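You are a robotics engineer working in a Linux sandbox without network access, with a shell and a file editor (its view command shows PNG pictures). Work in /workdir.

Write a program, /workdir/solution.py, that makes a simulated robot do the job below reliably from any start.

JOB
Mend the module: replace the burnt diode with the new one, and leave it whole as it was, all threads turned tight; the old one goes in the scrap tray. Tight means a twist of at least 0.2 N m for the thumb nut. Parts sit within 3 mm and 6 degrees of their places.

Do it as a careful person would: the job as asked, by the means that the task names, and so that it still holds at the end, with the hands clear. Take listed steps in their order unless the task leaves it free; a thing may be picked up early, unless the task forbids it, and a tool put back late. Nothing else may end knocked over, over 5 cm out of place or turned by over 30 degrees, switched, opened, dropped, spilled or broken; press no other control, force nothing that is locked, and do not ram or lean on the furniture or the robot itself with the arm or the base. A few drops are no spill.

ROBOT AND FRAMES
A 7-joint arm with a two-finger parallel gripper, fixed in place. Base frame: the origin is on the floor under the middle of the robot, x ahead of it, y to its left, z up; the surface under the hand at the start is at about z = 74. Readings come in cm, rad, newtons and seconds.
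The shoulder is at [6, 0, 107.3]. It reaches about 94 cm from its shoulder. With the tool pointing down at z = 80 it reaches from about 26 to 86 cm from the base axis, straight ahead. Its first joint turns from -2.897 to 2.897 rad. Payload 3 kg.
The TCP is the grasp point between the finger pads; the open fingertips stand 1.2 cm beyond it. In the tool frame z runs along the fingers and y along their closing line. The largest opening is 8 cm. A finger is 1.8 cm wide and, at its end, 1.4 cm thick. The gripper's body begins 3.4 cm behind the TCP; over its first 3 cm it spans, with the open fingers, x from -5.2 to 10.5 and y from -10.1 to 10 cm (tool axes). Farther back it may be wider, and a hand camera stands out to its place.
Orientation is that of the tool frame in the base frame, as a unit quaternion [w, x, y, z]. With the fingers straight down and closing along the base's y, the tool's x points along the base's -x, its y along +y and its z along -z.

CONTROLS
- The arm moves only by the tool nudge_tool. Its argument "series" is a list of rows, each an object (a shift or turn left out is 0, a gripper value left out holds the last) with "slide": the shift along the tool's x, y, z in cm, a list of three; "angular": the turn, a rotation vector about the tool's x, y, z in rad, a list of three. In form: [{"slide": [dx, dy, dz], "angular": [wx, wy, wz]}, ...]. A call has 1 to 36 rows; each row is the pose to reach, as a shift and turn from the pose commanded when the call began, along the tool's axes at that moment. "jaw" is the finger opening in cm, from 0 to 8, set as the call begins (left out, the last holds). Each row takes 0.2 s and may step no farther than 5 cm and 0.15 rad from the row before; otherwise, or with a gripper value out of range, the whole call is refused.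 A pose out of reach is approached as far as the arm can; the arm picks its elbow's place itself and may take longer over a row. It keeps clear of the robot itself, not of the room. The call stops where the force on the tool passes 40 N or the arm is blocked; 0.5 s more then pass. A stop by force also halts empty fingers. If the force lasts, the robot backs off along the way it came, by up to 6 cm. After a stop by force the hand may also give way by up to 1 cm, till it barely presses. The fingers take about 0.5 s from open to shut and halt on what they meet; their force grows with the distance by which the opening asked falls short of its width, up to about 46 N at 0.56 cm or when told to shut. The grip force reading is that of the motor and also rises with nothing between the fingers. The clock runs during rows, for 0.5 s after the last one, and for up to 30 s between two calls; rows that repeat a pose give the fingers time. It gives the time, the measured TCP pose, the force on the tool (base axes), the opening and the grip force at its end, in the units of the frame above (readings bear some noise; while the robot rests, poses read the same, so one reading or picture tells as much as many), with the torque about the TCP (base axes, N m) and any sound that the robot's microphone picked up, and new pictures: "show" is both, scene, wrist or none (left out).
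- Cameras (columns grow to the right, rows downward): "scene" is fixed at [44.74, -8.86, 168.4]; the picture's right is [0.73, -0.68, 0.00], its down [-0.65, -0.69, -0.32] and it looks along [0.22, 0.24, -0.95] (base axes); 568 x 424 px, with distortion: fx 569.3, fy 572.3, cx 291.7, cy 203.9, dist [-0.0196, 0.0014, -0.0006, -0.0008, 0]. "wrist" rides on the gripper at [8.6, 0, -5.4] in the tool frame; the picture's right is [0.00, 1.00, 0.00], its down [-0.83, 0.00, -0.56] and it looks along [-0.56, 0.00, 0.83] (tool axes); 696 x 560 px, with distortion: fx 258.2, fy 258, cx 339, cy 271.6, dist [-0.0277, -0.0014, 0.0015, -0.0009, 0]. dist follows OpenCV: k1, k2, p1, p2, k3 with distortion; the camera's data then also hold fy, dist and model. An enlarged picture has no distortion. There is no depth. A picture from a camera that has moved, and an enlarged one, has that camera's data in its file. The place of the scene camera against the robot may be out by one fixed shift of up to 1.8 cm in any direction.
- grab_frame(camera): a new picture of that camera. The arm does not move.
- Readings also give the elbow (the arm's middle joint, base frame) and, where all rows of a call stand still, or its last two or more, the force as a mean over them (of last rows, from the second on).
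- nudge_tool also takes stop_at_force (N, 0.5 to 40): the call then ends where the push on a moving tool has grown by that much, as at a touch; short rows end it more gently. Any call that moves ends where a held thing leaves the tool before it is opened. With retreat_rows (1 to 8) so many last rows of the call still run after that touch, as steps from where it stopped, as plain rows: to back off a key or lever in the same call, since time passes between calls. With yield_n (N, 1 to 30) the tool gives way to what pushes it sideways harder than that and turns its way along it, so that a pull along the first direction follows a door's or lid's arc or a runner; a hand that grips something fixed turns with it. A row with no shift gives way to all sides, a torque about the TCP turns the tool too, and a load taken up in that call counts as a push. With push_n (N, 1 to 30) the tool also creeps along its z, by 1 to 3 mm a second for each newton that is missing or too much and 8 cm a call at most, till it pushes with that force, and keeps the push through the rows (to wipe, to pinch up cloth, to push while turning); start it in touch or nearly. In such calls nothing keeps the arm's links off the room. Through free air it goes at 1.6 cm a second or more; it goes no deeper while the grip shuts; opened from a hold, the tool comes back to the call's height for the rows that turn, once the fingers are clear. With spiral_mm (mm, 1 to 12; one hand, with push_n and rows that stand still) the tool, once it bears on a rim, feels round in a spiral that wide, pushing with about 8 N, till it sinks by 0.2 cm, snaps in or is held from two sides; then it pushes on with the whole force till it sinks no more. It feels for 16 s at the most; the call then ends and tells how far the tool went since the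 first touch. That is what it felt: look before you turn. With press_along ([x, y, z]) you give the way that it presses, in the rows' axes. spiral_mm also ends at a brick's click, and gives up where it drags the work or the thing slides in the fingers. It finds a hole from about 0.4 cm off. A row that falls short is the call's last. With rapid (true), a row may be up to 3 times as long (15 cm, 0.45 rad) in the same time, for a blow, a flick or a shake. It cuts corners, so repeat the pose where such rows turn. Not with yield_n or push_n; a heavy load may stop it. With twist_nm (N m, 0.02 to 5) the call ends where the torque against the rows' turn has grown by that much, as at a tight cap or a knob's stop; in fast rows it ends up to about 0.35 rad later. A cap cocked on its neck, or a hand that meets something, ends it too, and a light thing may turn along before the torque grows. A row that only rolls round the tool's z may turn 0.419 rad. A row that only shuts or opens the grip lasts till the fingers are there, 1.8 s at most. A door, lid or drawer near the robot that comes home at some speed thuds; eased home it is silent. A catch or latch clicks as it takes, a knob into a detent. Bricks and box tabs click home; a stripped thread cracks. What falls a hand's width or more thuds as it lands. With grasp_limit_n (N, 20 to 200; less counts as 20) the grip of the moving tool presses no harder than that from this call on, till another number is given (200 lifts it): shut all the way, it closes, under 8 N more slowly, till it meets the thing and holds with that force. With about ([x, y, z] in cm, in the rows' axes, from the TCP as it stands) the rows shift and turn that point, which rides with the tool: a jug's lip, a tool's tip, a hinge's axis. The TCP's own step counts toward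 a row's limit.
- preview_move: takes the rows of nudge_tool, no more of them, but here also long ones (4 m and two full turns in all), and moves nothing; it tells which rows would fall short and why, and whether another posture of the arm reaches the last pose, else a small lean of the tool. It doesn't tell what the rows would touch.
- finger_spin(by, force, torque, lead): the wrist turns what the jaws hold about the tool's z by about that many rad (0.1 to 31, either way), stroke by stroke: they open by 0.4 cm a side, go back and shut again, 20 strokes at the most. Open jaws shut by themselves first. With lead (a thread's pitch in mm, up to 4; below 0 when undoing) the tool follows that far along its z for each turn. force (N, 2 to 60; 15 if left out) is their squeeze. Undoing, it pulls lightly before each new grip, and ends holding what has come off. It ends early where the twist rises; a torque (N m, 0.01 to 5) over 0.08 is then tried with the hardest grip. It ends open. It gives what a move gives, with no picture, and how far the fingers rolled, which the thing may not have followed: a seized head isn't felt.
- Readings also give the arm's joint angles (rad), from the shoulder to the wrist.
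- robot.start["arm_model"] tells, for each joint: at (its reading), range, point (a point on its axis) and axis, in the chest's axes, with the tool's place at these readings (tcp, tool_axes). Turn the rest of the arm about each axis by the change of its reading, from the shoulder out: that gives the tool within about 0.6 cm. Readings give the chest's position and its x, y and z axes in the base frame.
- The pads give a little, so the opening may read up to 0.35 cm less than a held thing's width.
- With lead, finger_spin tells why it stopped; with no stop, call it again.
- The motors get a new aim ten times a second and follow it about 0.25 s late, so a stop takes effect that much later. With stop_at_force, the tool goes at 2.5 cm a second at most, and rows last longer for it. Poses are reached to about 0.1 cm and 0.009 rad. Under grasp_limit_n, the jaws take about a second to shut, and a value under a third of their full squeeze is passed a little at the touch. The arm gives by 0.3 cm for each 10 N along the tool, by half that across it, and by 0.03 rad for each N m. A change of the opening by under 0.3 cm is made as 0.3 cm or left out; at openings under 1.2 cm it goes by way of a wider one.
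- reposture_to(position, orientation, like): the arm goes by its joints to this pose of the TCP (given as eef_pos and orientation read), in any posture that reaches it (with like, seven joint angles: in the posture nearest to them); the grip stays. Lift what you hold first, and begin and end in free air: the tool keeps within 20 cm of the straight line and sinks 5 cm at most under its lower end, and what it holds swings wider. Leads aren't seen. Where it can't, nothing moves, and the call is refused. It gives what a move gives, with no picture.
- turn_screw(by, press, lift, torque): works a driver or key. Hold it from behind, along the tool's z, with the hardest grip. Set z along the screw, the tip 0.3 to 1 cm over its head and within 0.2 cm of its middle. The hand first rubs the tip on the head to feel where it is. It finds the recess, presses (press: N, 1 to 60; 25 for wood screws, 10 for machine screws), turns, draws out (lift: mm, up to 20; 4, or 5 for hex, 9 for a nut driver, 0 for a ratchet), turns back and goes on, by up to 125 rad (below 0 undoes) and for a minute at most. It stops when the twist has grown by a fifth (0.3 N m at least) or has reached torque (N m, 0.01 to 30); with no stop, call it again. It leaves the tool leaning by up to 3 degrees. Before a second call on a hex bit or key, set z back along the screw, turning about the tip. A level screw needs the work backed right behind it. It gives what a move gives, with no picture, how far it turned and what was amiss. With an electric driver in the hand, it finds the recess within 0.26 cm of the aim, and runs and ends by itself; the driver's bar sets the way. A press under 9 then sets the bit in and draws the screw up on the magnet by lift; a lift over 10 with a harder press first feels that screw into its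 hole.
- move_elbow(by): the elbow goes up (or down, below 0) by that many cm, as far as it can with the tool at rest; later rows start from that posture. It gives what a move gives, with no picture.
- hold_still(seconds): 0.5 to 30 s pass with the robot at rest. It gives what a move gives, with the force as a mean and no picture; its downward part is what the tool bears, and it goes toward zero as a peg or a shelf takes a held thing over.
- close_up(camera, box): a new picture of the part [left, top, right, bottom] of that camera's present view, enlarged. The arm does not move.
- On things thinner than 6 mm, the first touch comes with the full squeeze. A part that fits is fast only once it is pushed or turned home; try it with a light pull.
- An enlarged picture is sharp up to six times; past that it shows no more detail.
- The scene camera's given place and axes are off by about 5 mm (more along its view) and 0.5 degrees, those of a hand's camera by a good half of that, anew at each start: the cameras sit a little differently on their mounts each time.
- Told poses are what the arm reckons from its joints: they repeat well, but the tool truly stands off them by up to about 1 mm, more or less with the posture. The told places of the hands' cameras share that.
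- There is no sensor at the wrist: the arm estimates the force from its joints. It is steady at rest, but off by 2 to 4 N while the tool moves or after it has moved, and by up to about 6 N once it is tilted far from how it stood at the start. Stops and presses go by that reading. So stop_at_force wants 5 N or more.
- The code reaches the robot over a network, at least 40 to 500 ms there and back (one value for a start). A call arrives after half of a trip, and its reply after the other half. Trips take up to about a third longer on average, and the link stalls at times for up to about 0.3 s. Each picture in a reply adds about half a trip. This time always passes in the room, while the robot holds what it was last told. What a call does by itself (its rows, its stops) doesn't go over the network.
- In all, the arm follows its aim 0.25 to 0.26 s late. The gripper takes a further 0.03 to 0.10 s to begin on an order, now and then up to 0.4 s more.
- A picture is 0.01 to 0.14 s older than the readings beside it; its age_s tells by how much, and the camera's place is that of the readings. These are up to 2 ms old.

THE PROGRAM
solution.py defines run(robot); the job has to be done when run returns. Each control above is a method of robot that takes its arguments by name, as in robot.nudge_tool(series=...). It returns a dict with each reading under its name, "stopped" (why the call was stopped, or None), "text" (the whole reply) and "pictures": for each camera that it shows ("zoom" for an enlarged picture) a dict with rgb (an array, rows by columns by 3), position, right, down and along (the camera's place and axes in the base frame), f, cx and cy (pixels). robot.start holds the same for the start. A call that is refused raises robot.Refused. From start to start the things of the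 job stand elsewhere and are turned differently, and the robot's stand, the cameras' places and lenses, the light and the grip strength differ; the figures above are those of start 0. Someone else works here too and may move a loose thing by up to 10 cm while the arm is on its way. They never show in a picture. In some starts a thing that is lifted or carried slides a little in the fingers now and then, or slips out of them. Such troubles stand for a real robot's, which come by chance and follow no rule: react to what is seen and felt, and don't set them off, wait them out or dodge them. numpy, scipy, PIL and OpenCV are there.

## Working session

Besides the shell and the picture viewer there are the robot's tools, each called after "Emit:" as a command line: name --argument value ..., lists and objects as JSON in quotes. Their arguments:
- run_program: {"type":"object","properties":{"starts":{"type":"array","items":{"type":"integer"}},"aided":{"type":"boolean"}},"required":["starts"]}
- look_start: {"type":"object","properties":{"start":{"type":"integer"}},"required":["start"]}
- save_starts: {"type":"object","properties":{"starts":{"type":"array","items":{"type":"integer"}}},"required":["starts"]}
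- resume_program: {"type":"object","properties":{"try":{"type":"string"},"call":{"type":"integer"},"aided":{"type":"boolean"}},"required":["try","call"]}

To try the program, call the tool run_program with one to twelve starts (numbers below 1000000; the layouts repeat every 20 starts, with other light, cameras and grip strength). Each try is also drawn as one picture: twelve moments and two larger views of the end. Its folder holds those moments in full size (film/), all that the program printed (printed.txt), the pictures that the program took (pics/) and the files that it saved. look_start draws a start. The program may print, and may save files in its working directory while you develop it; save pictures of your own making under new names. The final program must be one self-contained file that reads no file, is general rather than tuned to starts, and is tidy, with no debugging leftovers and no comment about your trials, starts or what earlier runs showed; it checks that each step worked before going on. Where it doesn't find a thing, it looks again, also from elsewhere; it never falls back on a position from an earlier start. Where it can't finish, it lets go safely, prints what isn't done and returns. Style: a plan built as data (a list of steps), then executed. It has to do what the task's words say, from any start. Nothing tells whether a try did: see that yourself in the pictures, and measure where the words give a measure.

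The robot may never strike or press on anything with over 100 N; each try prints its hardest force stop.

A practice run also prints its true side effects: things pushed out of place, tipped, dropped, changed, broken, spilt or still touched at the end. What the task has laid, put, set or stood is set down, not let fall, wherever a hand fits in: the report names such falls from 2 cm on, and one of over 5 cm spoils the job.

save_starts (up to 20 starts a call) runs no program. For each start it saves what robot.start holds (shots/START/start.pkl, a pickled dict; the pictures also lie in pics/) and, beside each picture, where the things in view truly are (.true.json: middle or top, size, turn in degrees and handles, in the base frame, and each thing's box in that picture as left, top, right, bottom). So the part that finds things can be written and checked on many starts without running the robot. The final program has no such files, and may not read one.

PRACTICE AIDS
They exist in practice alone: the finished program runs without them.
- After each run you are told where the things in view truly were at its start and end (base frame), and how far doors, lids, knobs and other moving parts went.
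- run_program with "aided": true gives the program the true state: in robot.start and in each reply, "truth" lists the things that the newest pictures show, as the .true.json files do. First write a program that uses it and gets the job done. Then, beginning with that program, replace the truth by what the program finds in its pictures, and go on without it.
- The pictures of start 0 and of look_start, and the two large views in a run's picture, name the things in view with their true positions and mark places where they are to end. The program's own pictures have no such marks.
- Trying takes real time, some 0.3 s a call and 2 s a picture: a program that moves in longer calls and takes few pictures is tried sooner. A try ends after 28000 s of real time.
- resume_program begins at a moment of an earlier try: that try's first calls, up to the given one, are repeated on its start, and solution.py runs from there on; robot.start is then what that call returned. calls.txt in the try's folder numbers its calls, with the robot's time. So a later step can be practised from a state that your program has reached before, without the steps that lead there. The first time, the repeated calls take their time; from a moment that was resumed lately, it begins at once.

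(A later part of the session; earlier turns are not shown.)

View /workdir/dev/t.png

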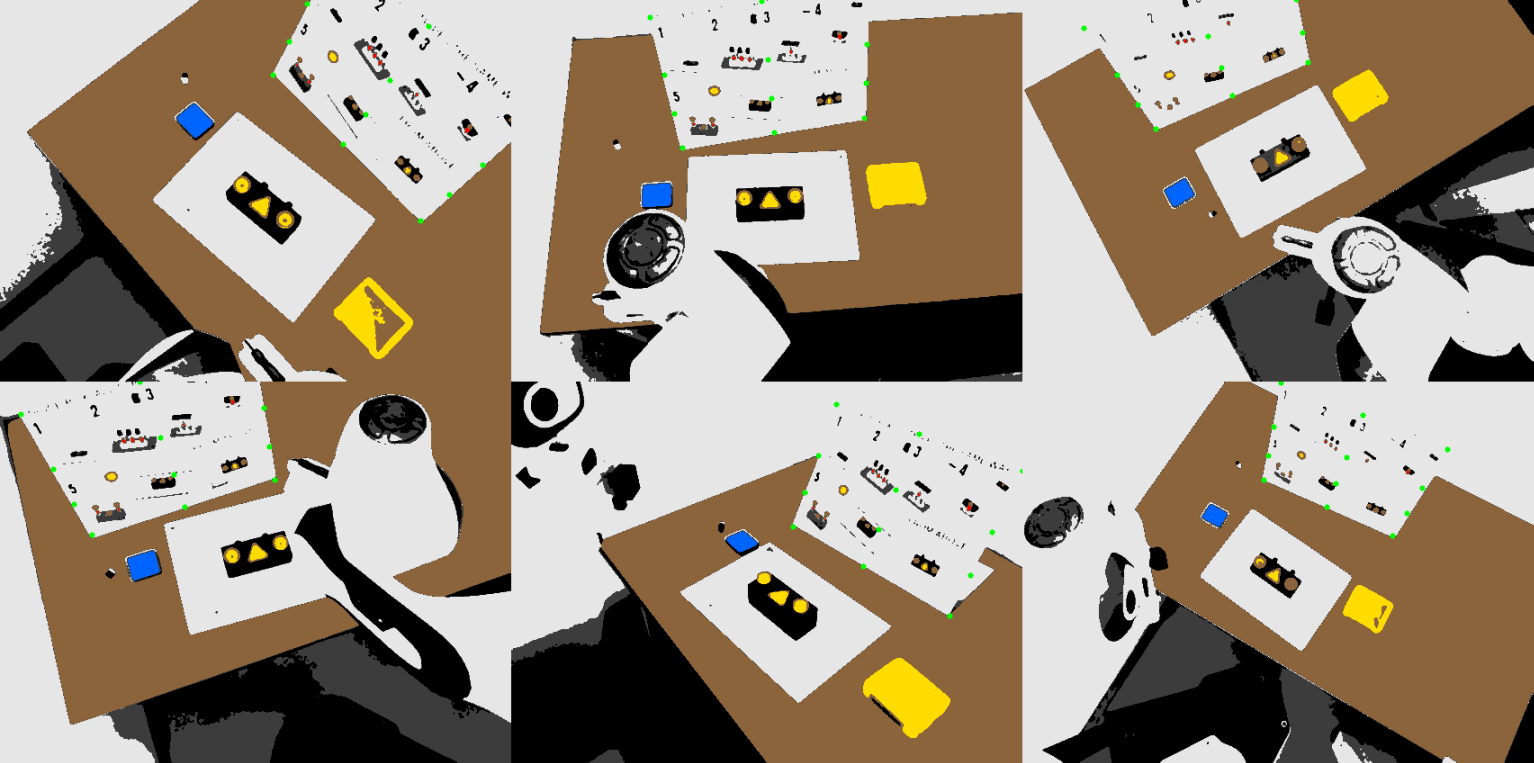

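```bash
cd /workdir && wc -l src/*.py dev/*.py && cat src/a_geometry.py src/b_shapes.py
```

```text
   84 src/a_geometry.py
  232 src/b_shapes.py
  313 src/c_vision.py
   16 dev/c1.py
   45 dev/dl.py
   19 dev/e1.py
   52 dev/e2.py
   50 dev/e3.py
   16 dev/mont.py
   11 dev/tile.py
   15 dev/v1.py
   36 dev/v2.py
   22 dev/v3.py
   55 dev/xlib.py
  966 total
"""Mend a solar module: swap the burnt diode in its box for a new one and close the box again.

Lengths are in cm, angles in rad. A pose is a 4 x 4 matrix. The module's frame has its origin on
the table under the middle of the box, x along the box and y towards the cable glands.
"""
import itertools
from dataclasses import dataclass, field

import cv2
import numpy as np
from scipy import ndimage
from scipy.spatial.transform import Rotation

# ---------------------------------------------------------------------------------------------
# Poses
# ---------------------------------------------------------------------------------------------

UP = np.array([0.0, 0.0, 1.0])
inverse = np.linalg.inv
length = np.linalg.norm


def pose(position=(0, 0, 0), turn=(0, 0, 0)):
    """The pose with this position and this rotation vector."""
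    result = np.eye(4)
    result[:3, :3] = cv2.Rodrigues(np.array(turn, float))[0]
    result[:3, 3] = position
    return result


def shift(x=0.0, y=0.0, z=0.0):
    return pose((x, y, z))


def spin(angle):
    return pose(turn=(0, 0, angle))


def nudged(frame, change):
    """The frame shifted and turned along its own axes by six numbers."""
    return frame @ pose(change[:3], change[3:6])


def placed(frame, points):
    return np.asarray(points) @ frame[:3, :3].T + frame[:3, 3]


def turn_of(frame):
    return Rotation.from_matrix(frame[:3, :3]).as_rotvec()


def yaw_of(frame):
    return np.arctan2(frame[1, 0], frame[0, 0])


def gap(first, second):
    """Distance and angle between two poses."""
    between = inverse(first) @ second
    return length(between[:3, 3]), length(turn_of(between))


def wrapped(angle):
    return (angle + np.pi) % (2 * np.pi) - np.pi


def spaced(low, high, step):
    """Middles of the equal cells, each about one step long, that fill a stretch."""
    count = max(1, round((high - low) / step))
    return low + (np.arange(count) + 0.5) * (high - low) / count


def lattice(*axes):
    return np.stack(np.meshgrid(*axes, indexing="ij"), -1).reshape(-1, len(axes))


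def block(size_x, size_y, bottom, top, x=0.0, y=0.0):
    """A box as its low and high corner."""
    return np.array([[x - size_x / 2, y - size_y / 2, bottom], [x + size_x / 2, y + size_y / 2, top]])


def corners(box):
    return lattice(*box.T)


# ---------------------------------------------------------------------------------------------
# Shapes: edges to fit, coloured patches to search for, boxes that hide and obstruct
# ---------------------------------------------------------------------------------------------


def line(start, end, step, normal=UP, other_normal=None):
    """Edge samples: point, direction, and the normals of the two faces that meet there."""
    start, end = np.array(start, float), np.array(end, float)
    span = length(end - start)
    along = (end - start) / span
    other_normal = normal if other_normal is None else other_normal
    return [(start + along * s, along, normal, other_normal) for s in spaced(0, span, step)]


def outline(points, z, step, normal=UP):
    following = [*points[1:], points[0]]
    return [edge for a, b in zip(points, following) for edge in line((*a, z), (*b, z), step, normal)]


def rim(box, step):
    """The outline of a box's top face."""
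    (x0, y0, _), (x1, y1, top) = box
    return outline([(x0, y0), (x1, y0), (x1, y1), (x0, y1)], top, step)


def ring(radius, z, count, x=0.0, y=0.0, facing=1.0, walled=False):
    """A level circle on a face that looks up or down, or at the end of a round wall."""
    edges = []
    for angle in spaced(0, 2 * np.pi, 2 * np.pi / count):
        out = np.array([np.cos(angle), np.sin(angle), 0.0])
        edges.append(((x, y, z) + radius * out, np.cross(UP, out), facing * UP, out if walled else facing * UP))
    return edges


def post(radius, bottom, top, step, x=0.0, y=0.0):
    """Lines up a round wall. Their opposed normals mark them as seen only in outline."""
    edges = []
    for angle in spaced(0, 2 * np.pi, np.pi / 10):
        out = np.array([np.cos(angle), np.sin(angle), 0.0])
        edges += line((x, y, bottom) + radius * out, (x, y, top) + radius * out, step, out, -out)
    return edges


def box_edges(box, step):
    edges, axes = [], np.eye(3)
    for run in range(3):
        a, b = (run + 1) % 3, (run + 2) % 3
        for side_a, side_b in itertools.product((0, 1), repeat=2):
            ends = box.copy()
            ends[:, a], ends[:, b] = box[side_a, a], box[side_b, b]
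            edges += line(*ends, step, axes[a] * (2 * side_a - 1), axes[b] * (2 * side_b - 1))
    return edges


def face(box, axis, side, step):
    """Points that cover one face of a box."""
    return lattice(*[[box[side, k]] if k == axis else spaced(*box[:, k], step) for k in range(3)])


def skin(box, step, colour, without=()):
    """Patches on a box's faces: colour, points, normal and the area of each point."""
    patches = []
    for axis, side in itertools.product(range(3), (0, 1)):
        if (axis, side) not in without:
            points = face(box, axis, side, step)
            area = np.prod(np.delete(box[1] - box[0], axis))
            patches.append((colour, points, np.eye(3)[axis] * (2 * side - 1), area / len(points)))
    return patches


def sheet(box, step, colour, hole=None, weight=1.0):
    """A patch on a box's top face, less the part within a hole."""
    points = face(box, 2, 1, step)
    if hole is not None:
        points = points[((points < hole[0]) | (points > hole[1]))[:, :2].any(1)]
    return [(colour, points, UP, weight * step * step)]


def flat(lists):
    return list(itertools.chain.from_iterable(lists))


class Shape:
    def __init__(self, edges=(), patches=(), boxes=()):
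        table = np.array(edges, float).reshape(-1, 4, 3)
        self.points, self.directions, self.normals = table[:, 0], table[:, 1], table[:, 2:]
        self.rounded = length(self.normals.sum(1), axis=1) < 1e-6
        self.patches = list(patches)
        self.boxes = list(boxes)


# ---------------------------------------------------------------------------------------------
# The things of the job. Each has its origin in the middle of its foot.
# ---------------------------------------------------------------------------------------------

TABLE = 74.0
FRAME = block(34, 24, 0, 2.0)
BACK_SHEET = block(32, 22, 0, 0.6)
BOX_BASE = block(13.58, 5.58, 0.6, 2.17)
SOCKET_STRIP = block(8.22, 2.0, 0.6, 2.0)
STUDS = (-5.0, 5.0)
STUD_TOP = 6.3
SOCKETS = (-2.7, 0.0, 2.7)
DIODE_SEAT, LID_SEAT, SINK_SEAT, NUT_SEAT = 1.1, 2.2, 3.8, 5.4
NUT_FREE = 6.0
THREAD_PITCH = 0.1
TRAY_FLOOR = 0.4


@dataclass
class Kind:
    """What things of one kind have in common."""
    shape: Shape
    colour: str                                 # by which it is spotted
    area: tuple                                 # least and most of that colour in view, cm^2
    bounds: np.ndarray
    solids: list = None                         # boxes that the hand keeps out of, if not the bounds
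    middle: float = 0.0                         # height of the point that is gripped
    grips: tuple = ()                           # closing lines, as (angle from its x axis, width)
    rests: tuple = ((0, 0, 0),)                 # turns in which it may lie, upright first
    twins: tuple = (0.0,)                       # turns about its z axis that change nothing

    def resting(self, turn):
        """Its pose when it lies so turned, centred on the origin of a level surface."""
        turned = pose(turn=turn)
        points = placed(turned, corners(self.bounds))
        return shift(*-placed(turned, (0, 0, self.middle))[:2], -points[:, 2].min()) @ turned


def walls(outer, inner):
    """The four boxes between two outlines."""
    (wide, deep, top), (in_x, in_y, _) = outer[1], inner[1]
    return flat((block(wide - in_x, 2 * deep, 0, top, x=side * (wide + in_x) / 2),
                 block(2 * wide, deep - in_y, 0, top, y=side * (deep + in_y) / 2)) for side in (-1, 1))


def module_kind():
    edges = (rim(FRAME, 1.0) + box_edges(BOX_BASE, 0.3) + rim(SOCKET_STRIP, 0.4)
             + flat(ring(0.2, STUD_TOP, 20, x) + post(0.29, 5.5, 6.15, 0.07, x) for x in STUDS))
    patches = (sheet(block(32, 22, 0, 1.0), 2.0, "pale", hole=block(20, 13, 0, 1))
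               + sheet(block(12, 4, 0, 2.2), 1.0, "dark", hole=block(4, 5, 0, 1), weight=5)
               + sheet(block(40, 30, 0, 0), 1.5, "table", hole=block(36, 26, 0, 1)))
    solids = [BACK_SHEET, BOX_BASE, *walls(FRAME, BACK_SHEET), block(7, 1.6, 0.6, 2.1, y=3.6),
              *(block(1.5, 1.5, 0.6, STUD_TOP, x) for x in STUDS)]
    return Kind(Shape(edges, patches), "dark", (12, 220), FRAME, solids)


def lid_kind():
    body = block(13.58, 5.58, 0, 3.2)
    edges = (box_edges(body, 0.25) + outline([(-2.0, -1.64), (2.0, -1.64), (0, 1.78)], 3.2, 0.15)
             + flat(ring(0.38, 3.2, 16, x) for x in STUDS))
    sign = np.array([(x, y, 3.2) for x, y in ((-1.4, -1.35), (1.4, -1.35), (-0.9, -0.8), (0.9, -0.8), (-0.15, 1.1))])
    patches = (skin(body, 1.0, "dark", without=[(2, 1)]) + sheet(body, 0.8, "dark", hole=block(4.2, 3.8, 0, 1))
               + [("gold", sign, UP, 3.0), ("dark", sign[:4] * (1, -1, 1), UP, 3.0)])
    return Kind(Shape(edges, patches, [body]), "dark", (35, 160), body,
                middle=2.0, grips=((np.pi / 2, 5.6),))


def sink_kind():
    plate, comb = block(12, 3, 0, 0.3), block(8, 3, 0.3, 1.2)
    fins = [block(8, 0.2, 0.3, 1.2, y=0.56 * k) for k in np.arange(6) - 2.5]
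    edges = (box_edges(plate, 0.15) + flat(ring(0.38, 0.3, 24, x) for x in STUDS)
             + flat(rim(fin, 0.5) for fin in fins)
             + flat(line((x, y, 0.3), (x, y, 1.2), 0.3, (np.sign(x), 0, 0))
                    for fin in fins for x, y in lattice(*fin.T[:2])))
    patches = sheet(plate, 0.6, "metal", hole=comb) + skin(comb, 0.6, "metal")
    return Kind(Shape(edges, patches, [plate, *fins]), "metal", (14, 70), block(12, 3, 0, 1.2),
                middle=0.6, grips=((np.pi / 2, 3.0),), twins=(0.0, np.pi))


def nut_kind():
    edges = post(1.32, 0.1, 1.4, 0.25)
    for z, facing in ((1.5, 1), (0.0, -1)):
        edges += ring(1.32, z, 60, facing=facing, walled=True) + ring(0.32, z, 24, facing=facing)
    patches = []
    for z, facing in ((1.5, 1), (0.0, -1)):
        points = lattice(spaced(-1.3, 1.3, 0.3), spaced(-1.3, 1.3, 0.3), [z])
        patches.append(("gold", points[np.abs(length(points[:, :2], axis=1) - 0.85) < 0.42], facing * UP, 0.09))
    for point, _, _, out in ring(1.28, 0, 12, walled=True):
        patches.append(("gold", point + np.outer(spaced(0, 1.5, 0.4), UP), out, 0.25))
    turns = tuple(np.arange(12) * np.pi / 6)
    return Kind(Shape(edges, patches, [block(1.86, 1.86, 0, 1.5)]), "gold", (1.5, 10), block(2.64, 2.64, 0, 1.5),
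                middle=0.75, grips=tuple((turn, 2.62) for turn in turns[:6]),
                rests=((0, 0, 0), (np.pi / 2, 0, 0)), twins=turns)


def diode_kind(colour):
    """The stripe is at the +x end."""
    body, rest, stripe = block(1.78, 1.18, 0.91, 2.69), block(1.4, 1.2, 0.9, 2.7, -0.2), block(0.4, 1.2, 0.9, 2.7, 0.7)
    border = [edge for edge in box_edges(stripe, 0.12) if abs(edge[0][0] - 0.5) < 1e-6]
    sides = [(point, along, *[other if abs(normal[0]) else normal] * 2) for point, along, normal, other in border]
    edges = box_edges(body, 0.1) + sides + flat(post(0.15, 0.15, 0.85, 0.14, x) for x in (-0.45, 0.45))
    patches = skin(rest, 0.3, colour, without=[(0, 1)]) + skin(stripe, 0.2, "stripe", without=[(0, 0)])
    quarter = np.pi / 2
    return Kind(Shape(edges, patches, [body]), colour, (0.8, 7), block(1.8, 1.2, 0, 2.7),
                middle=1.8, grips=((quarter, 1.2), (0.0, 1.8)),
                rests=((0, 0, 0), (quarter, 0, 0), (-quarter, 0, 0), (0, quarter, 0), (0, -quarter, 0), (np.pi, 0, 0)))


def tray_kind():
    outer, floor = block(11, 9, 0, 2.8), block(10, 8, 0, TRAY_FLOOR)
    patches = sheet(outer, 0.7, "gold") + sheet(block(15, 13, 0, 2.8), 0.7, "not gold", hole=outer)
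    return Kind(Shape(patches=patches), "gold", (40, 200), outer, [floor, *walls(outer, floor)])


def holder_kind():
    body = block(6, 5, 0, 1.6)
    return Kind(Shape(patches=skin(body, 0.5, "blue")), "blue", (12, 70), body)


def leaflet_kind():
    """A card that leans back from its foot line, the x axis."""
    slope = np.array([0.0, 0.5, 1.0])
    normal = np.array([0.0, -0.89, 0.45])

    def on_card(xs, heights):
        return np.array([(x, 0, 0) + slope * height for x in xs for height in heights])

    across, up = np.linspace(-20, 20, 21), np.linspace(1, 12, 6)
    patches = [("pale", on_card(across, (0.5, 1.5)), normal, 1.0),
               ("table", lattice(across, (-1.0, -2.0), [0.0]), UP, 1.0),
               ("pale", on_card((-20.4, -19.5, 19.5, 20.4), up), normal, 1.0),
               ("table", on_card((-22.8, -21.8, 21.8, 22.8), up[:3]), normal, 2.0)]
    steps = [block(42, 19.3 - y, 0, min(2 * (y + 1.5), 26.5), y=(19.3 + y) / 2) for y in np.arange(0, 13, 1.5)]
    return Kind(Shape(patches=patches), "pale", (0, 0), block(42, 19.3, 0, 26.5, y=9.65), steps)


MODULE, LID, SINK, NUT = module_kind(), lid_kind(), sink_kind(), nut_kind()
DIODE, BURNT_DIODE = diode_kind("dark"), diode_kind("scorched")
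TRAY, HOLDER, LEAFLET = tray_kind(), holder_kind(), leaflet_kind()
```

```bash
cd /workdir && cat src/c_vision.py && cat dev/dl.py
```

```text
# ---------------------------------------------------------------------------------------------
# Pictures
# ---------------------------------------------------------------------------------------------


def soft_step(values, middle, width):
    return np.tanh((values - middle) / width)


def light_cast(rgb):
    """The tint of the bright, nearly grey parts of a picture."""
    pixels = cv2.blur(rgb.astype(np.float32), (5, 5))[::4, ::4].reshape(-1, 3) + 1
    tint = pixels / pixels[:, 1:2]
    grey = (np.abs(np.log(tint[:, 0] / tint[:, 2]) - 0.05) < 0.25) & (pixels.max(1) < 250)
    if grey.sum() < 50:
        return np.ones(3, np.float32)
    return np.median(tint[grey & (pixels[:, 1] >= np.median(pixels[grey, 1]))], axis=0)


class View:
    """A picture with its camera. Hiders are (pose, box) pairs that stand before the lens."""

    def __init__(self, picture, mounting=np.eye(4), cast=np.ones(3), hiders=()):
        self.rgb = (picture["rgb"] / cast).astype(np.float32)
        self.size = np.array(self.rgb.shape[1::-1])
        self.told = np.eye(4)
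        axes = np.column_stack([picture[name] for name in ("right", "down", "along")])
        self.told[:3, :3] = Rotation.from_matrix(axes).as_matrix()
        self.told[:3, 3] = picture["position"]
        self.camera = self.told @ mounting
        self.focal = np.array([picture["f"], picture.get("fy", picture["f"])])
        self.centre = np.array([picture["cx"], picture["cy"]])
        self.distortion = picture.get("dist", np.zeros(5))
        self.hiders = list(hiders)
        self._colours = None

    @property
    def eye(self):
        return self.camera[:3, 3]

    def pixels(self, local):
        """Pixels of points given in the camera's frame."""
        flat = np.clip(local[..., :2] / np.maximum(local[..., 2:], 1e-3), -2.0, 2.0)
        x, y = flat[..., 0], flat[..., 1]
        k1, k2, p1, p2 = self.distortion[:4]
        r2 = x * x + y * y
        radial = 1 + k1 * r2 + k2 * r2 * r2
        bent = np.stack([x * radial + 2 * p1 * x * y + p2 * (r2 + 2 * x * x),
                         y * radial + p1 * (r2 + 2 * y * y) + 2 * p2 * x * y], -1)
        return bent * self.focal + self.centre

    def project(self, points):
        return self.pixels(placed(inverse(self.camera), points))

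    def holds(self, pixels, border=0):
        return ((pixels >= border) & (pixels <= self.size - 1 - border)).all(-1)

    def on_level(self, pixel, z):
        """Where the ray through a pixel meets a level plane, or None."""
        matrix = np.array([[self.focal[0], 0, self.centre[0]], [0, self.focal[1], self.centre[1]], [0, 0, 1]])
        flat = cv2.undistortPoints(np.array([[pixel]], float), matrix, np.array(self.distortion, float))
        ray = self.camera[:3, :3] @ (*flat[0, 0], 1.0)
        return self.eye + ray * (z - self.eye[2]) / ray[2] if ray[2] < -0.2 else None

    def scale_at(self, point):
        """Pixels for each cm at a point."""
        return self.focal[0] / max(placed(inverse(self.camera), point)[2], 1.0)

    def hidden(self, points, hiders=()):
        """Which points lie behind a box."""
        result = np.zeros(len(points), bool)
        for frame, box in [*self.hiders, *hiders]:
            back = inverse(frame)
            start = placed(back, points)
            ray = placed(back, self.eye) - start
            ray = ray / length(ray, axis=1, keepdims=True) + 1e-9
            crossings = (box[:, None] + np.array([0.03, -0.03])[:, None, None] - start) / ray
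            result |= crossings.max(0).min(1) > np.maximum(crossings.min(0).max(1), 0.05)
        return result

    def uncovered(self):
        """1 for the pixels that no hider covers, else 0."""
        mask = np.ones(self.rgb.shape[:2], np.uint8)
        for frame, box in self.hiders:
            local = placed(inverse(self.camera) @ frame, lattice(*np.linspace(*box, 5).T))
            if (local[:, 2] > 0.5).sum() > 2:
                pixels = self.pixels(local[local[:, 2] > 0.5])
                cv2.fillConvexPoly(mask, cv2.convexHull(np.rint(pixels).astype(np.int32)), 0)
        return mask

    def colour(self, name):
        """How well each pixel suits a colour, from -1 to 1; 0 where it is covered."""
        if self._colours is None:
            smooth = cv2.GaussianBlur(self.rgb, (0, 0), 0.9)
            red, green, blue = np.moveaxis(np.log(smooth + 6), -1, 0)
            level = smooth.max(-1)
            warmth, yellowness = red - blue, 2 * green - red - blue
            neutral = soft_step(0.2, np.abs(warmth), 0.06)
            gold = np.minimum(soft_step(warmth, 0.8, 0.12), soft_step(yellowness, 0.25, 0.1))
            dark = np.min([soft_step(72, level, 12), -gold, soft_step(0.45, warmth * (level / 50) ** 2, 0.1)], 0)
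            burnt = np.minimum(soft_step(red - green, 0.33, 0.06), soft_step(0.1, yellowness, 0.1))
            colours = {
                "gold": gold,
                "not gold": -gold,
                "table": np.min([soft_step(warmth, 0.25, 0.06), -gold, -dark], 0),
                "pale": np.minimum(neutral, soft_step(level, 85, 15)),
                "metal": np.minimum(neutral, soft_step(level, 30, 8)),
                "stripe": np.minimum(soft_step(0.35, np.abs(warmth), 0.08), soft_step(level, 55, 12)),
                "dark": dark,
                "blue": np.minimum(soft_step(-warmth, 0.55, 0.12), soft_step(level, 60, 12)),
                "burnt": burnt,
                "scorched": np.maximum(burnt, dark),
            }
            mask = self.uncovered()
            self._colours = {key: value * mask for key, value in colours.items()}
        return self._colours[name]

    def colour_at(self, name, pixels):
        """The same at given pixels; 0 outside the picture."""
        column, row = np.moveaxis(np.clip(np.rint(pixels).astype(int), 0, self.size - 1), -1, 0)
        return self.colour(name)[row, column] * self.holds(pixels)


# ---------------------------------------------------------------------------------------------
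# Fitting a shape's edges to pictures
# ---------------------------------------------------------------------------------------------


class EdgeScan:
    """The edges that a picture shows on short lines across a shape's visible edges."""

    def __init__(self, view, shape, local, reach, hiders):
        frame = view.camera @ local
        world = placed(frame, shape.points)
        sight = view.eye - world
        sight /= length(sight, axis=1, keepdims=True)
        facing = np.einsum("nkj,nj->nk", shape.normals @ frame[:3, :3].T, sight).max(1)
        shown = np.where(shape.rounded, facing < 0.16 * length(np.cross(sight, frame[:3, 2]), axis=1), facing > 0.08)
        pixels = view.pixels(placed(local, shape.points))
        along = view.pixels(placed(local, shape.points + 0.02 * shape.directions)) - pixels
        self.scale = view.focal[0] / np.maximum(placed(local, shape.points)[:, 2], 1.0)
        keep = shown & view.holds(pixels, 5) & (length(along, axis=1) > 0.004 * self.scale)
        keep[keep] = ~view.hidden(world[keep], [*hiders, *((frame, box) for box in shape.boxes)])
        self.view, self.points, self.start = view, shape.points[keep], pixels[keep]
        self.scale = float(np.median(self.scale[keep])) if keep.any() else 1.0
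        along = along[keep] / length(along[keep], axis=1, keepdims=True)
        self.across = along[:, ::-1] * (1, -1)
        self.half = int(np.clip(reach * self.scale, 6, 160)) + 4
        self.strength = self.position = np.zeros((0, 2 * self.half + 1))
        if keep.any():
            self._read(along)

    def _read(self, along):
        steps = np.arange(-self.half, self.half + 1)
        lines = self.start[:, None] + steps[None, :, None] * self.across[:, None]
        profile = np.mean([cv2.remap(self.view.rgb, (lines + side * along[:, None]).astype(np.float32), None,
                                     cv2.INTER_LINEAR, borderMode=cv2.BORDER_REPLICATE)
                           for side in np.linspace(-3, 3, 5)], 0)
        slope = length(ndimage.gaussian_filter1d(profile, 1.1, axis=1, order=1), axis=2)
        contrast = slope / (ndimage.uniform_filter1d(profile.mean(2), 9, axis=1) + 25)
        before, after = np.roll(slope, 1, 1), np.roll(slope, -1, 1)
        peak = (slope >= before) & (slope > after) & (contrast > 0.022)
        self.strength = np.where(peak, contrast ** 2 / (contrast ** 2 + 0.05 ** 2), 0.0)
        self.position = steps + 0.5 * (before - after) / np.minimum(before - 2 * slope + after, -1e-6)

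    def offsets(self, local):
        """How far across its line each sample falls with the shape at this pose, in pixels."""
        return ((self.view.pixels(placed(local, self.points)) - self.start) * self.across).sum(1)

    def blurred(self, width):
        """Edge strength along each line, each edge spread over a width given in cm."""
        spread = max(width * self.scale, 1.2)
        steps = np.arange(-int(2 * spread), int(2 * spread) + 1)
        fall = -(steps / spread)[None] ** 2 / 2
        return np.exp(ndimage.grey_dilation(np.log(self.strength + 1e-3), structure=fall))

    def nearest(self, offsets, width):
        """For each sample, the miss to the edge that suits it best, and the weight of that match."""
        misses = np.where(self.strength > 0, self.position - offsets[:, None], 1e3)
        weights = self.strength / (1 + (misses / max(width * self.scale, 1.0)) ** 2) ** 2
        best = (np.arange(len(offsets)), weights.argmax(1))
        return misses[best], weights[best]


def fit_edges(sightings, spread, hiders=(), search=True):
    """Find the numbers that lay the shapes' edges on the pictures' edges.

    A sighting is (view, shape, placing); placing(numbers) is the shape's pose in the camera's frame.
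    Each number starts at 0 and may be out by about its spread. Gives the numbers and the share of
    the visible edges that were found.
    """
    spread = np.array(spread, float)
    free = np.flatnonzero(spread)
    numbers = np.zeros(len(spread))

    def scanned(reach):
        scans = [(EdgeScan(view, shape, placing(numbers), reach, hiders), placing)
                 for view, shape, placing in sightings]
        return [(scan, placing) for scan, placing in scans if len(scan.points)]

    def slopes(scan, placing):
        here = scan.offsets(placing(numbers))
        steps = np.diag(spread)[free] * 1e-3
        return here, np.column_stack([(scan.offsets(placing(numbers + step)) - here) * 1e3 for step in steps])

    def doubt(scans):
        return max(np.percentile(length(slopes(*pair)[1], axis=1), 80) / pair[0].scale for pair in scans)

    scans = scanned(0.1)
    if sum(len(scan.points) for scan, _ in scans) < 12:
        return numbers, 0.0
    if search:
        reach = doubt(scans)
        scans = scanned(2.2 * reach)
        numbers[free] = spread[free] * best_match([(scan, slopes(scan, placing)[1]) for scan, placing in scans], reach)
    share = 0.0
    for width in (0.08, 0.04, 0.025):
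        scans = scanned(4 * width)
        for _ in range(4 if scans else 0):
            stiffness, pull, found = np.eye(len(free)), -numbers[free] / spread[free], []
            for scan, placing in scans:
                here, slope = slopes(scan, placing)
                misses, weights = scan.nearest(here, width)
                found.append(weights > 0.12)
                weighted = slope.T * weights / max(width * scan.scale, 1.0) ** 2
                stiffness += weighted @ slope
                pull += weighted @ misses
            numbers[free] += spread[free] * np.linalg.solve(stiffness, pull)
            share = np.concatenate(found).mean()
    return numbers, share


def best_match(scans, reach):
    """Search, from coarse to fine, for the change (in spreads) that puts the most samples on edges."""
    random = np.random.default_rng(0)
    count = scans[0][1].shape[1]
    trials = random.uniform(-1.3, 1.3, (4000, count))
    for step in 0.25 * 0.55 ** np.arange(6):
        score = -(trials ** 2).sum(1) * 0.01 * sum(len(slope) for _, slope in scans) / count
        for scan, slope in scans:
            every = max(1, len(slope) // 250)
            strength = scan.blurred(max(step * reach * 0.6, 0.02))[::every]
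            columns = np.clip(np.rint(trials @ slope[::every].T).astype(int) + scan.half, 0, 2 * scan.half)
            score += every * strength[np.arange(len(strength)), columns].sum(1)
        best = trials[np.argsort(-score)[:40]]
        trials = np.vstack([best, np.repeat(best, 40, 0) + random.normal(0, step * 0.6, (1600, count))])
    return best[0]


def fit_pose(views, shape, guess, spread, hiders=(), search=True):
    """The pose near a guess at which a shape suits the pictures, and the share of edges found."""
    sightings = [(view, shape, lambda numbers, base=inverse(view.camera) @ guess: nudged(base, numbers))
                 for view in views]
    numbers, share = fit_edges(sightings, spread, hiders, search)
    return nudged(guess, numbers), share


# ---------------------------------------------------------------------------------------------
# Searching by colour
# ---------------------------------------------------------------------------------------------


def blobs(view, kind, z):
    """Where on a level plane the picture has spots of a kind's colour and size."""
    mask = cv2.morphologyEx((view.colour(kind.colour) > 0.01).astype(np.uint8), cv2.MORPH_CLOSE, np.ones((2, 2)))
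    _, _, stats, centres = cv2.connectedComponentsWithStats(mask)
    spots = []
    for count, centre in zip(stats[1:, cv2.CC_STAT_AREA], centres[1:]):
        point = view.on_level(centre, z) if count >= 10 else None
        if point is not None:
            local = placed(inverse(view.camera), point)
            area = count / view.scale_at(point) ** 2 * local[2] / length(local)
            if kind.area[0] <= area <= kind.area[1]:
                spots.append(point)
    return spots


def colour_score(views, shape, frames):
    """For each of many poses, how well the shape's colours suit the pictures, from -1 to 1."""
    turns, origins = frames[:, :3, :3], frames[:, None, :3, 3]
    total, weight = 0.0, 1e-6
    for view in views:
        for colour, points, normal, area in shape.patches:
            world = points @ turns.transpose(0, 2, 1) + origins
            sight = view.eye - world.mean(1)
            shown = area * np.maximum((turns @ normal * sight).sum(1) / length(sight, axis=1), 0)
            if shown.any():
                total += shown * view.colour_at(colour, view.project(world)).sum(1)
                weight += shown * len(points)
    return total / weight


def level_poses(places):
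    """Level poses from rows of x, y, z and yaw."""
    frames = np.tile(np.eye(4), (len(places), 1, 1))
    cos, sin = np.cos(places[:, 3]), np.sin(places[:, 3])
    frames[:, 0, 0], frames[:, 0, 1], frames[:, 1, 0], frames[:, 1, 1] = cos, -sin, sin, cos
    frames[:, :3, 3] = places[:, :3]
    return frames


def search_colours(views, shape, place, spread, lying=np.eye(4), trials=1000):
    """The best level pose within a spread of a place (both x, y, z, yaw), and its score."""
    random = np.random.default_rng(0)
    spread = np.array(spread, float)
    places = place + random.uniform(-1, 1, (trials, 4)) * spread
    for step in 0.15 * 0.5 ** np.arange(5):
        scores = colour_score(views, shape, level_poses(places) @ lying)
        best = places[np.argsort(-scores)[:10]]
        places = np.vstack([best, np.repeat(best, 15, 0) + random.normal(0, step, (150, 4)) * spread])
    return level_poses(best[:1])[0] @ lying, scores.max()


import sys, glob, json, pickle, os, time
import numpy as np, cv2
np.set_printoptions(precision=3, suppress=True, linewidth=200)
def source(upto='z'):
    return ''.join(open(f).read() for f in sorted(glob.glob('/workdir/src/*.py')) if os.path.basename(f)[0]<=upto)
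exec(compile(source(),'src','exec'),globals())
def pic(path):
    path=path[:-4] if path.endswith('.png') else path
    d=json.load(open(path+'.json')); d['rgb']=cv2.imread(path+'.png')[...,::-1].copy(); return d
def overlay(view,items,hiders=(),k=1):
    im=np.clip(255*(view.rgb/255)**0.7,0,255).astype(np.uint8)[...,::-1].copy()
    if k!=1: im=cv2.resize(im,None,fx=k,fy=k,interpolation=cv2.INTER_CUBIC)
    for shape,T in items:
        s=EdgeScan(view,shape,inverse(view.camera)@T,0.1,hiders)
        if not len(s.points): continue
        m,w=s.nearest(np.zeros(len(s.points)),0.025)
        for p,ww in zip(s.start,w):
            cv2.circle(im,tuple(np.rint(((p+.5)*k-.5)*8).astype(int).tolist()),9,(0,255,0) if ww>0.12 else (0,0,255),-1,cv2.LINE_AA,3)
    return im
def tile(ims,cols,sc=1,out='/workdir/dev/t.png'):
    H=max(i.shape[0] for i in ims); W=max(i.shape[1] for i in ims); rows=(len(ims)+cols-1)//cols
    M=np.zeros((rows*H,cols*W,3),np.uint8)
    for k,i in enumerate(ims): M[k//cols*H:k//cols*H+i.shape[0],k%cols*W:k%cols*W+i.shape[1]]=i
    cv2.imwrite(out,cv2.resize(M,None,fx=sc,fy=sc,interpolation=cv2.INTER_AREA))
def tp(x,y,yaw,z=74): return shift(x,y,z)@spin(np.radians(yaw))
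def fit_dims(make,p0,obs,rounds=(0.15,0.08,0.04,0.025,0.025),hiders=()):
    """obs: list of (view, pose); make(**p)->Shape"""
    keys=list(p0); p=np.array([p0[k] for k in keys],float)
    mk=lambda p: make(**dict(zip(keys,p)))
    for w in rounds:
      for it in range(2):
        sh=mk(p); A=np.eye(len(p))*1.0; b=np.zeros(len(p)); fs=[]
        ds=[]
        for k in range(len(p)):
            e=np.eye(len(p))[k]*1e-5; ds.append((mk(p+e).points-sh.points)/1e-5)
        for v,T in obs:
            L=inverse(v.camera)@T; s=EdgeScan(v,sh,L,4*w,hiders)
            if not len(s.points): continue
            idx=[np.flatnonzero((sh.points==q).all(1))[0] for q in s.points]
            m,wt=s.nearest(np.zeros(len(idx)),w); fs.append((wt>.12).mean())
            J=np.column_stack([((v.pixels(placed(L,s.points+1e-3*d[idx]))-s.start)*s.across).sum(1)*1e3 for d in ds])
            W=J.T*wt/max(w*s.scale,1)**2; A+=W@J; b+=W@m
        p+=np.linalg.solve(A,b)
    print({k:round(float(x),3) for k,x in zip(keys,p)},np.array(fs))
    return mk(p)
```

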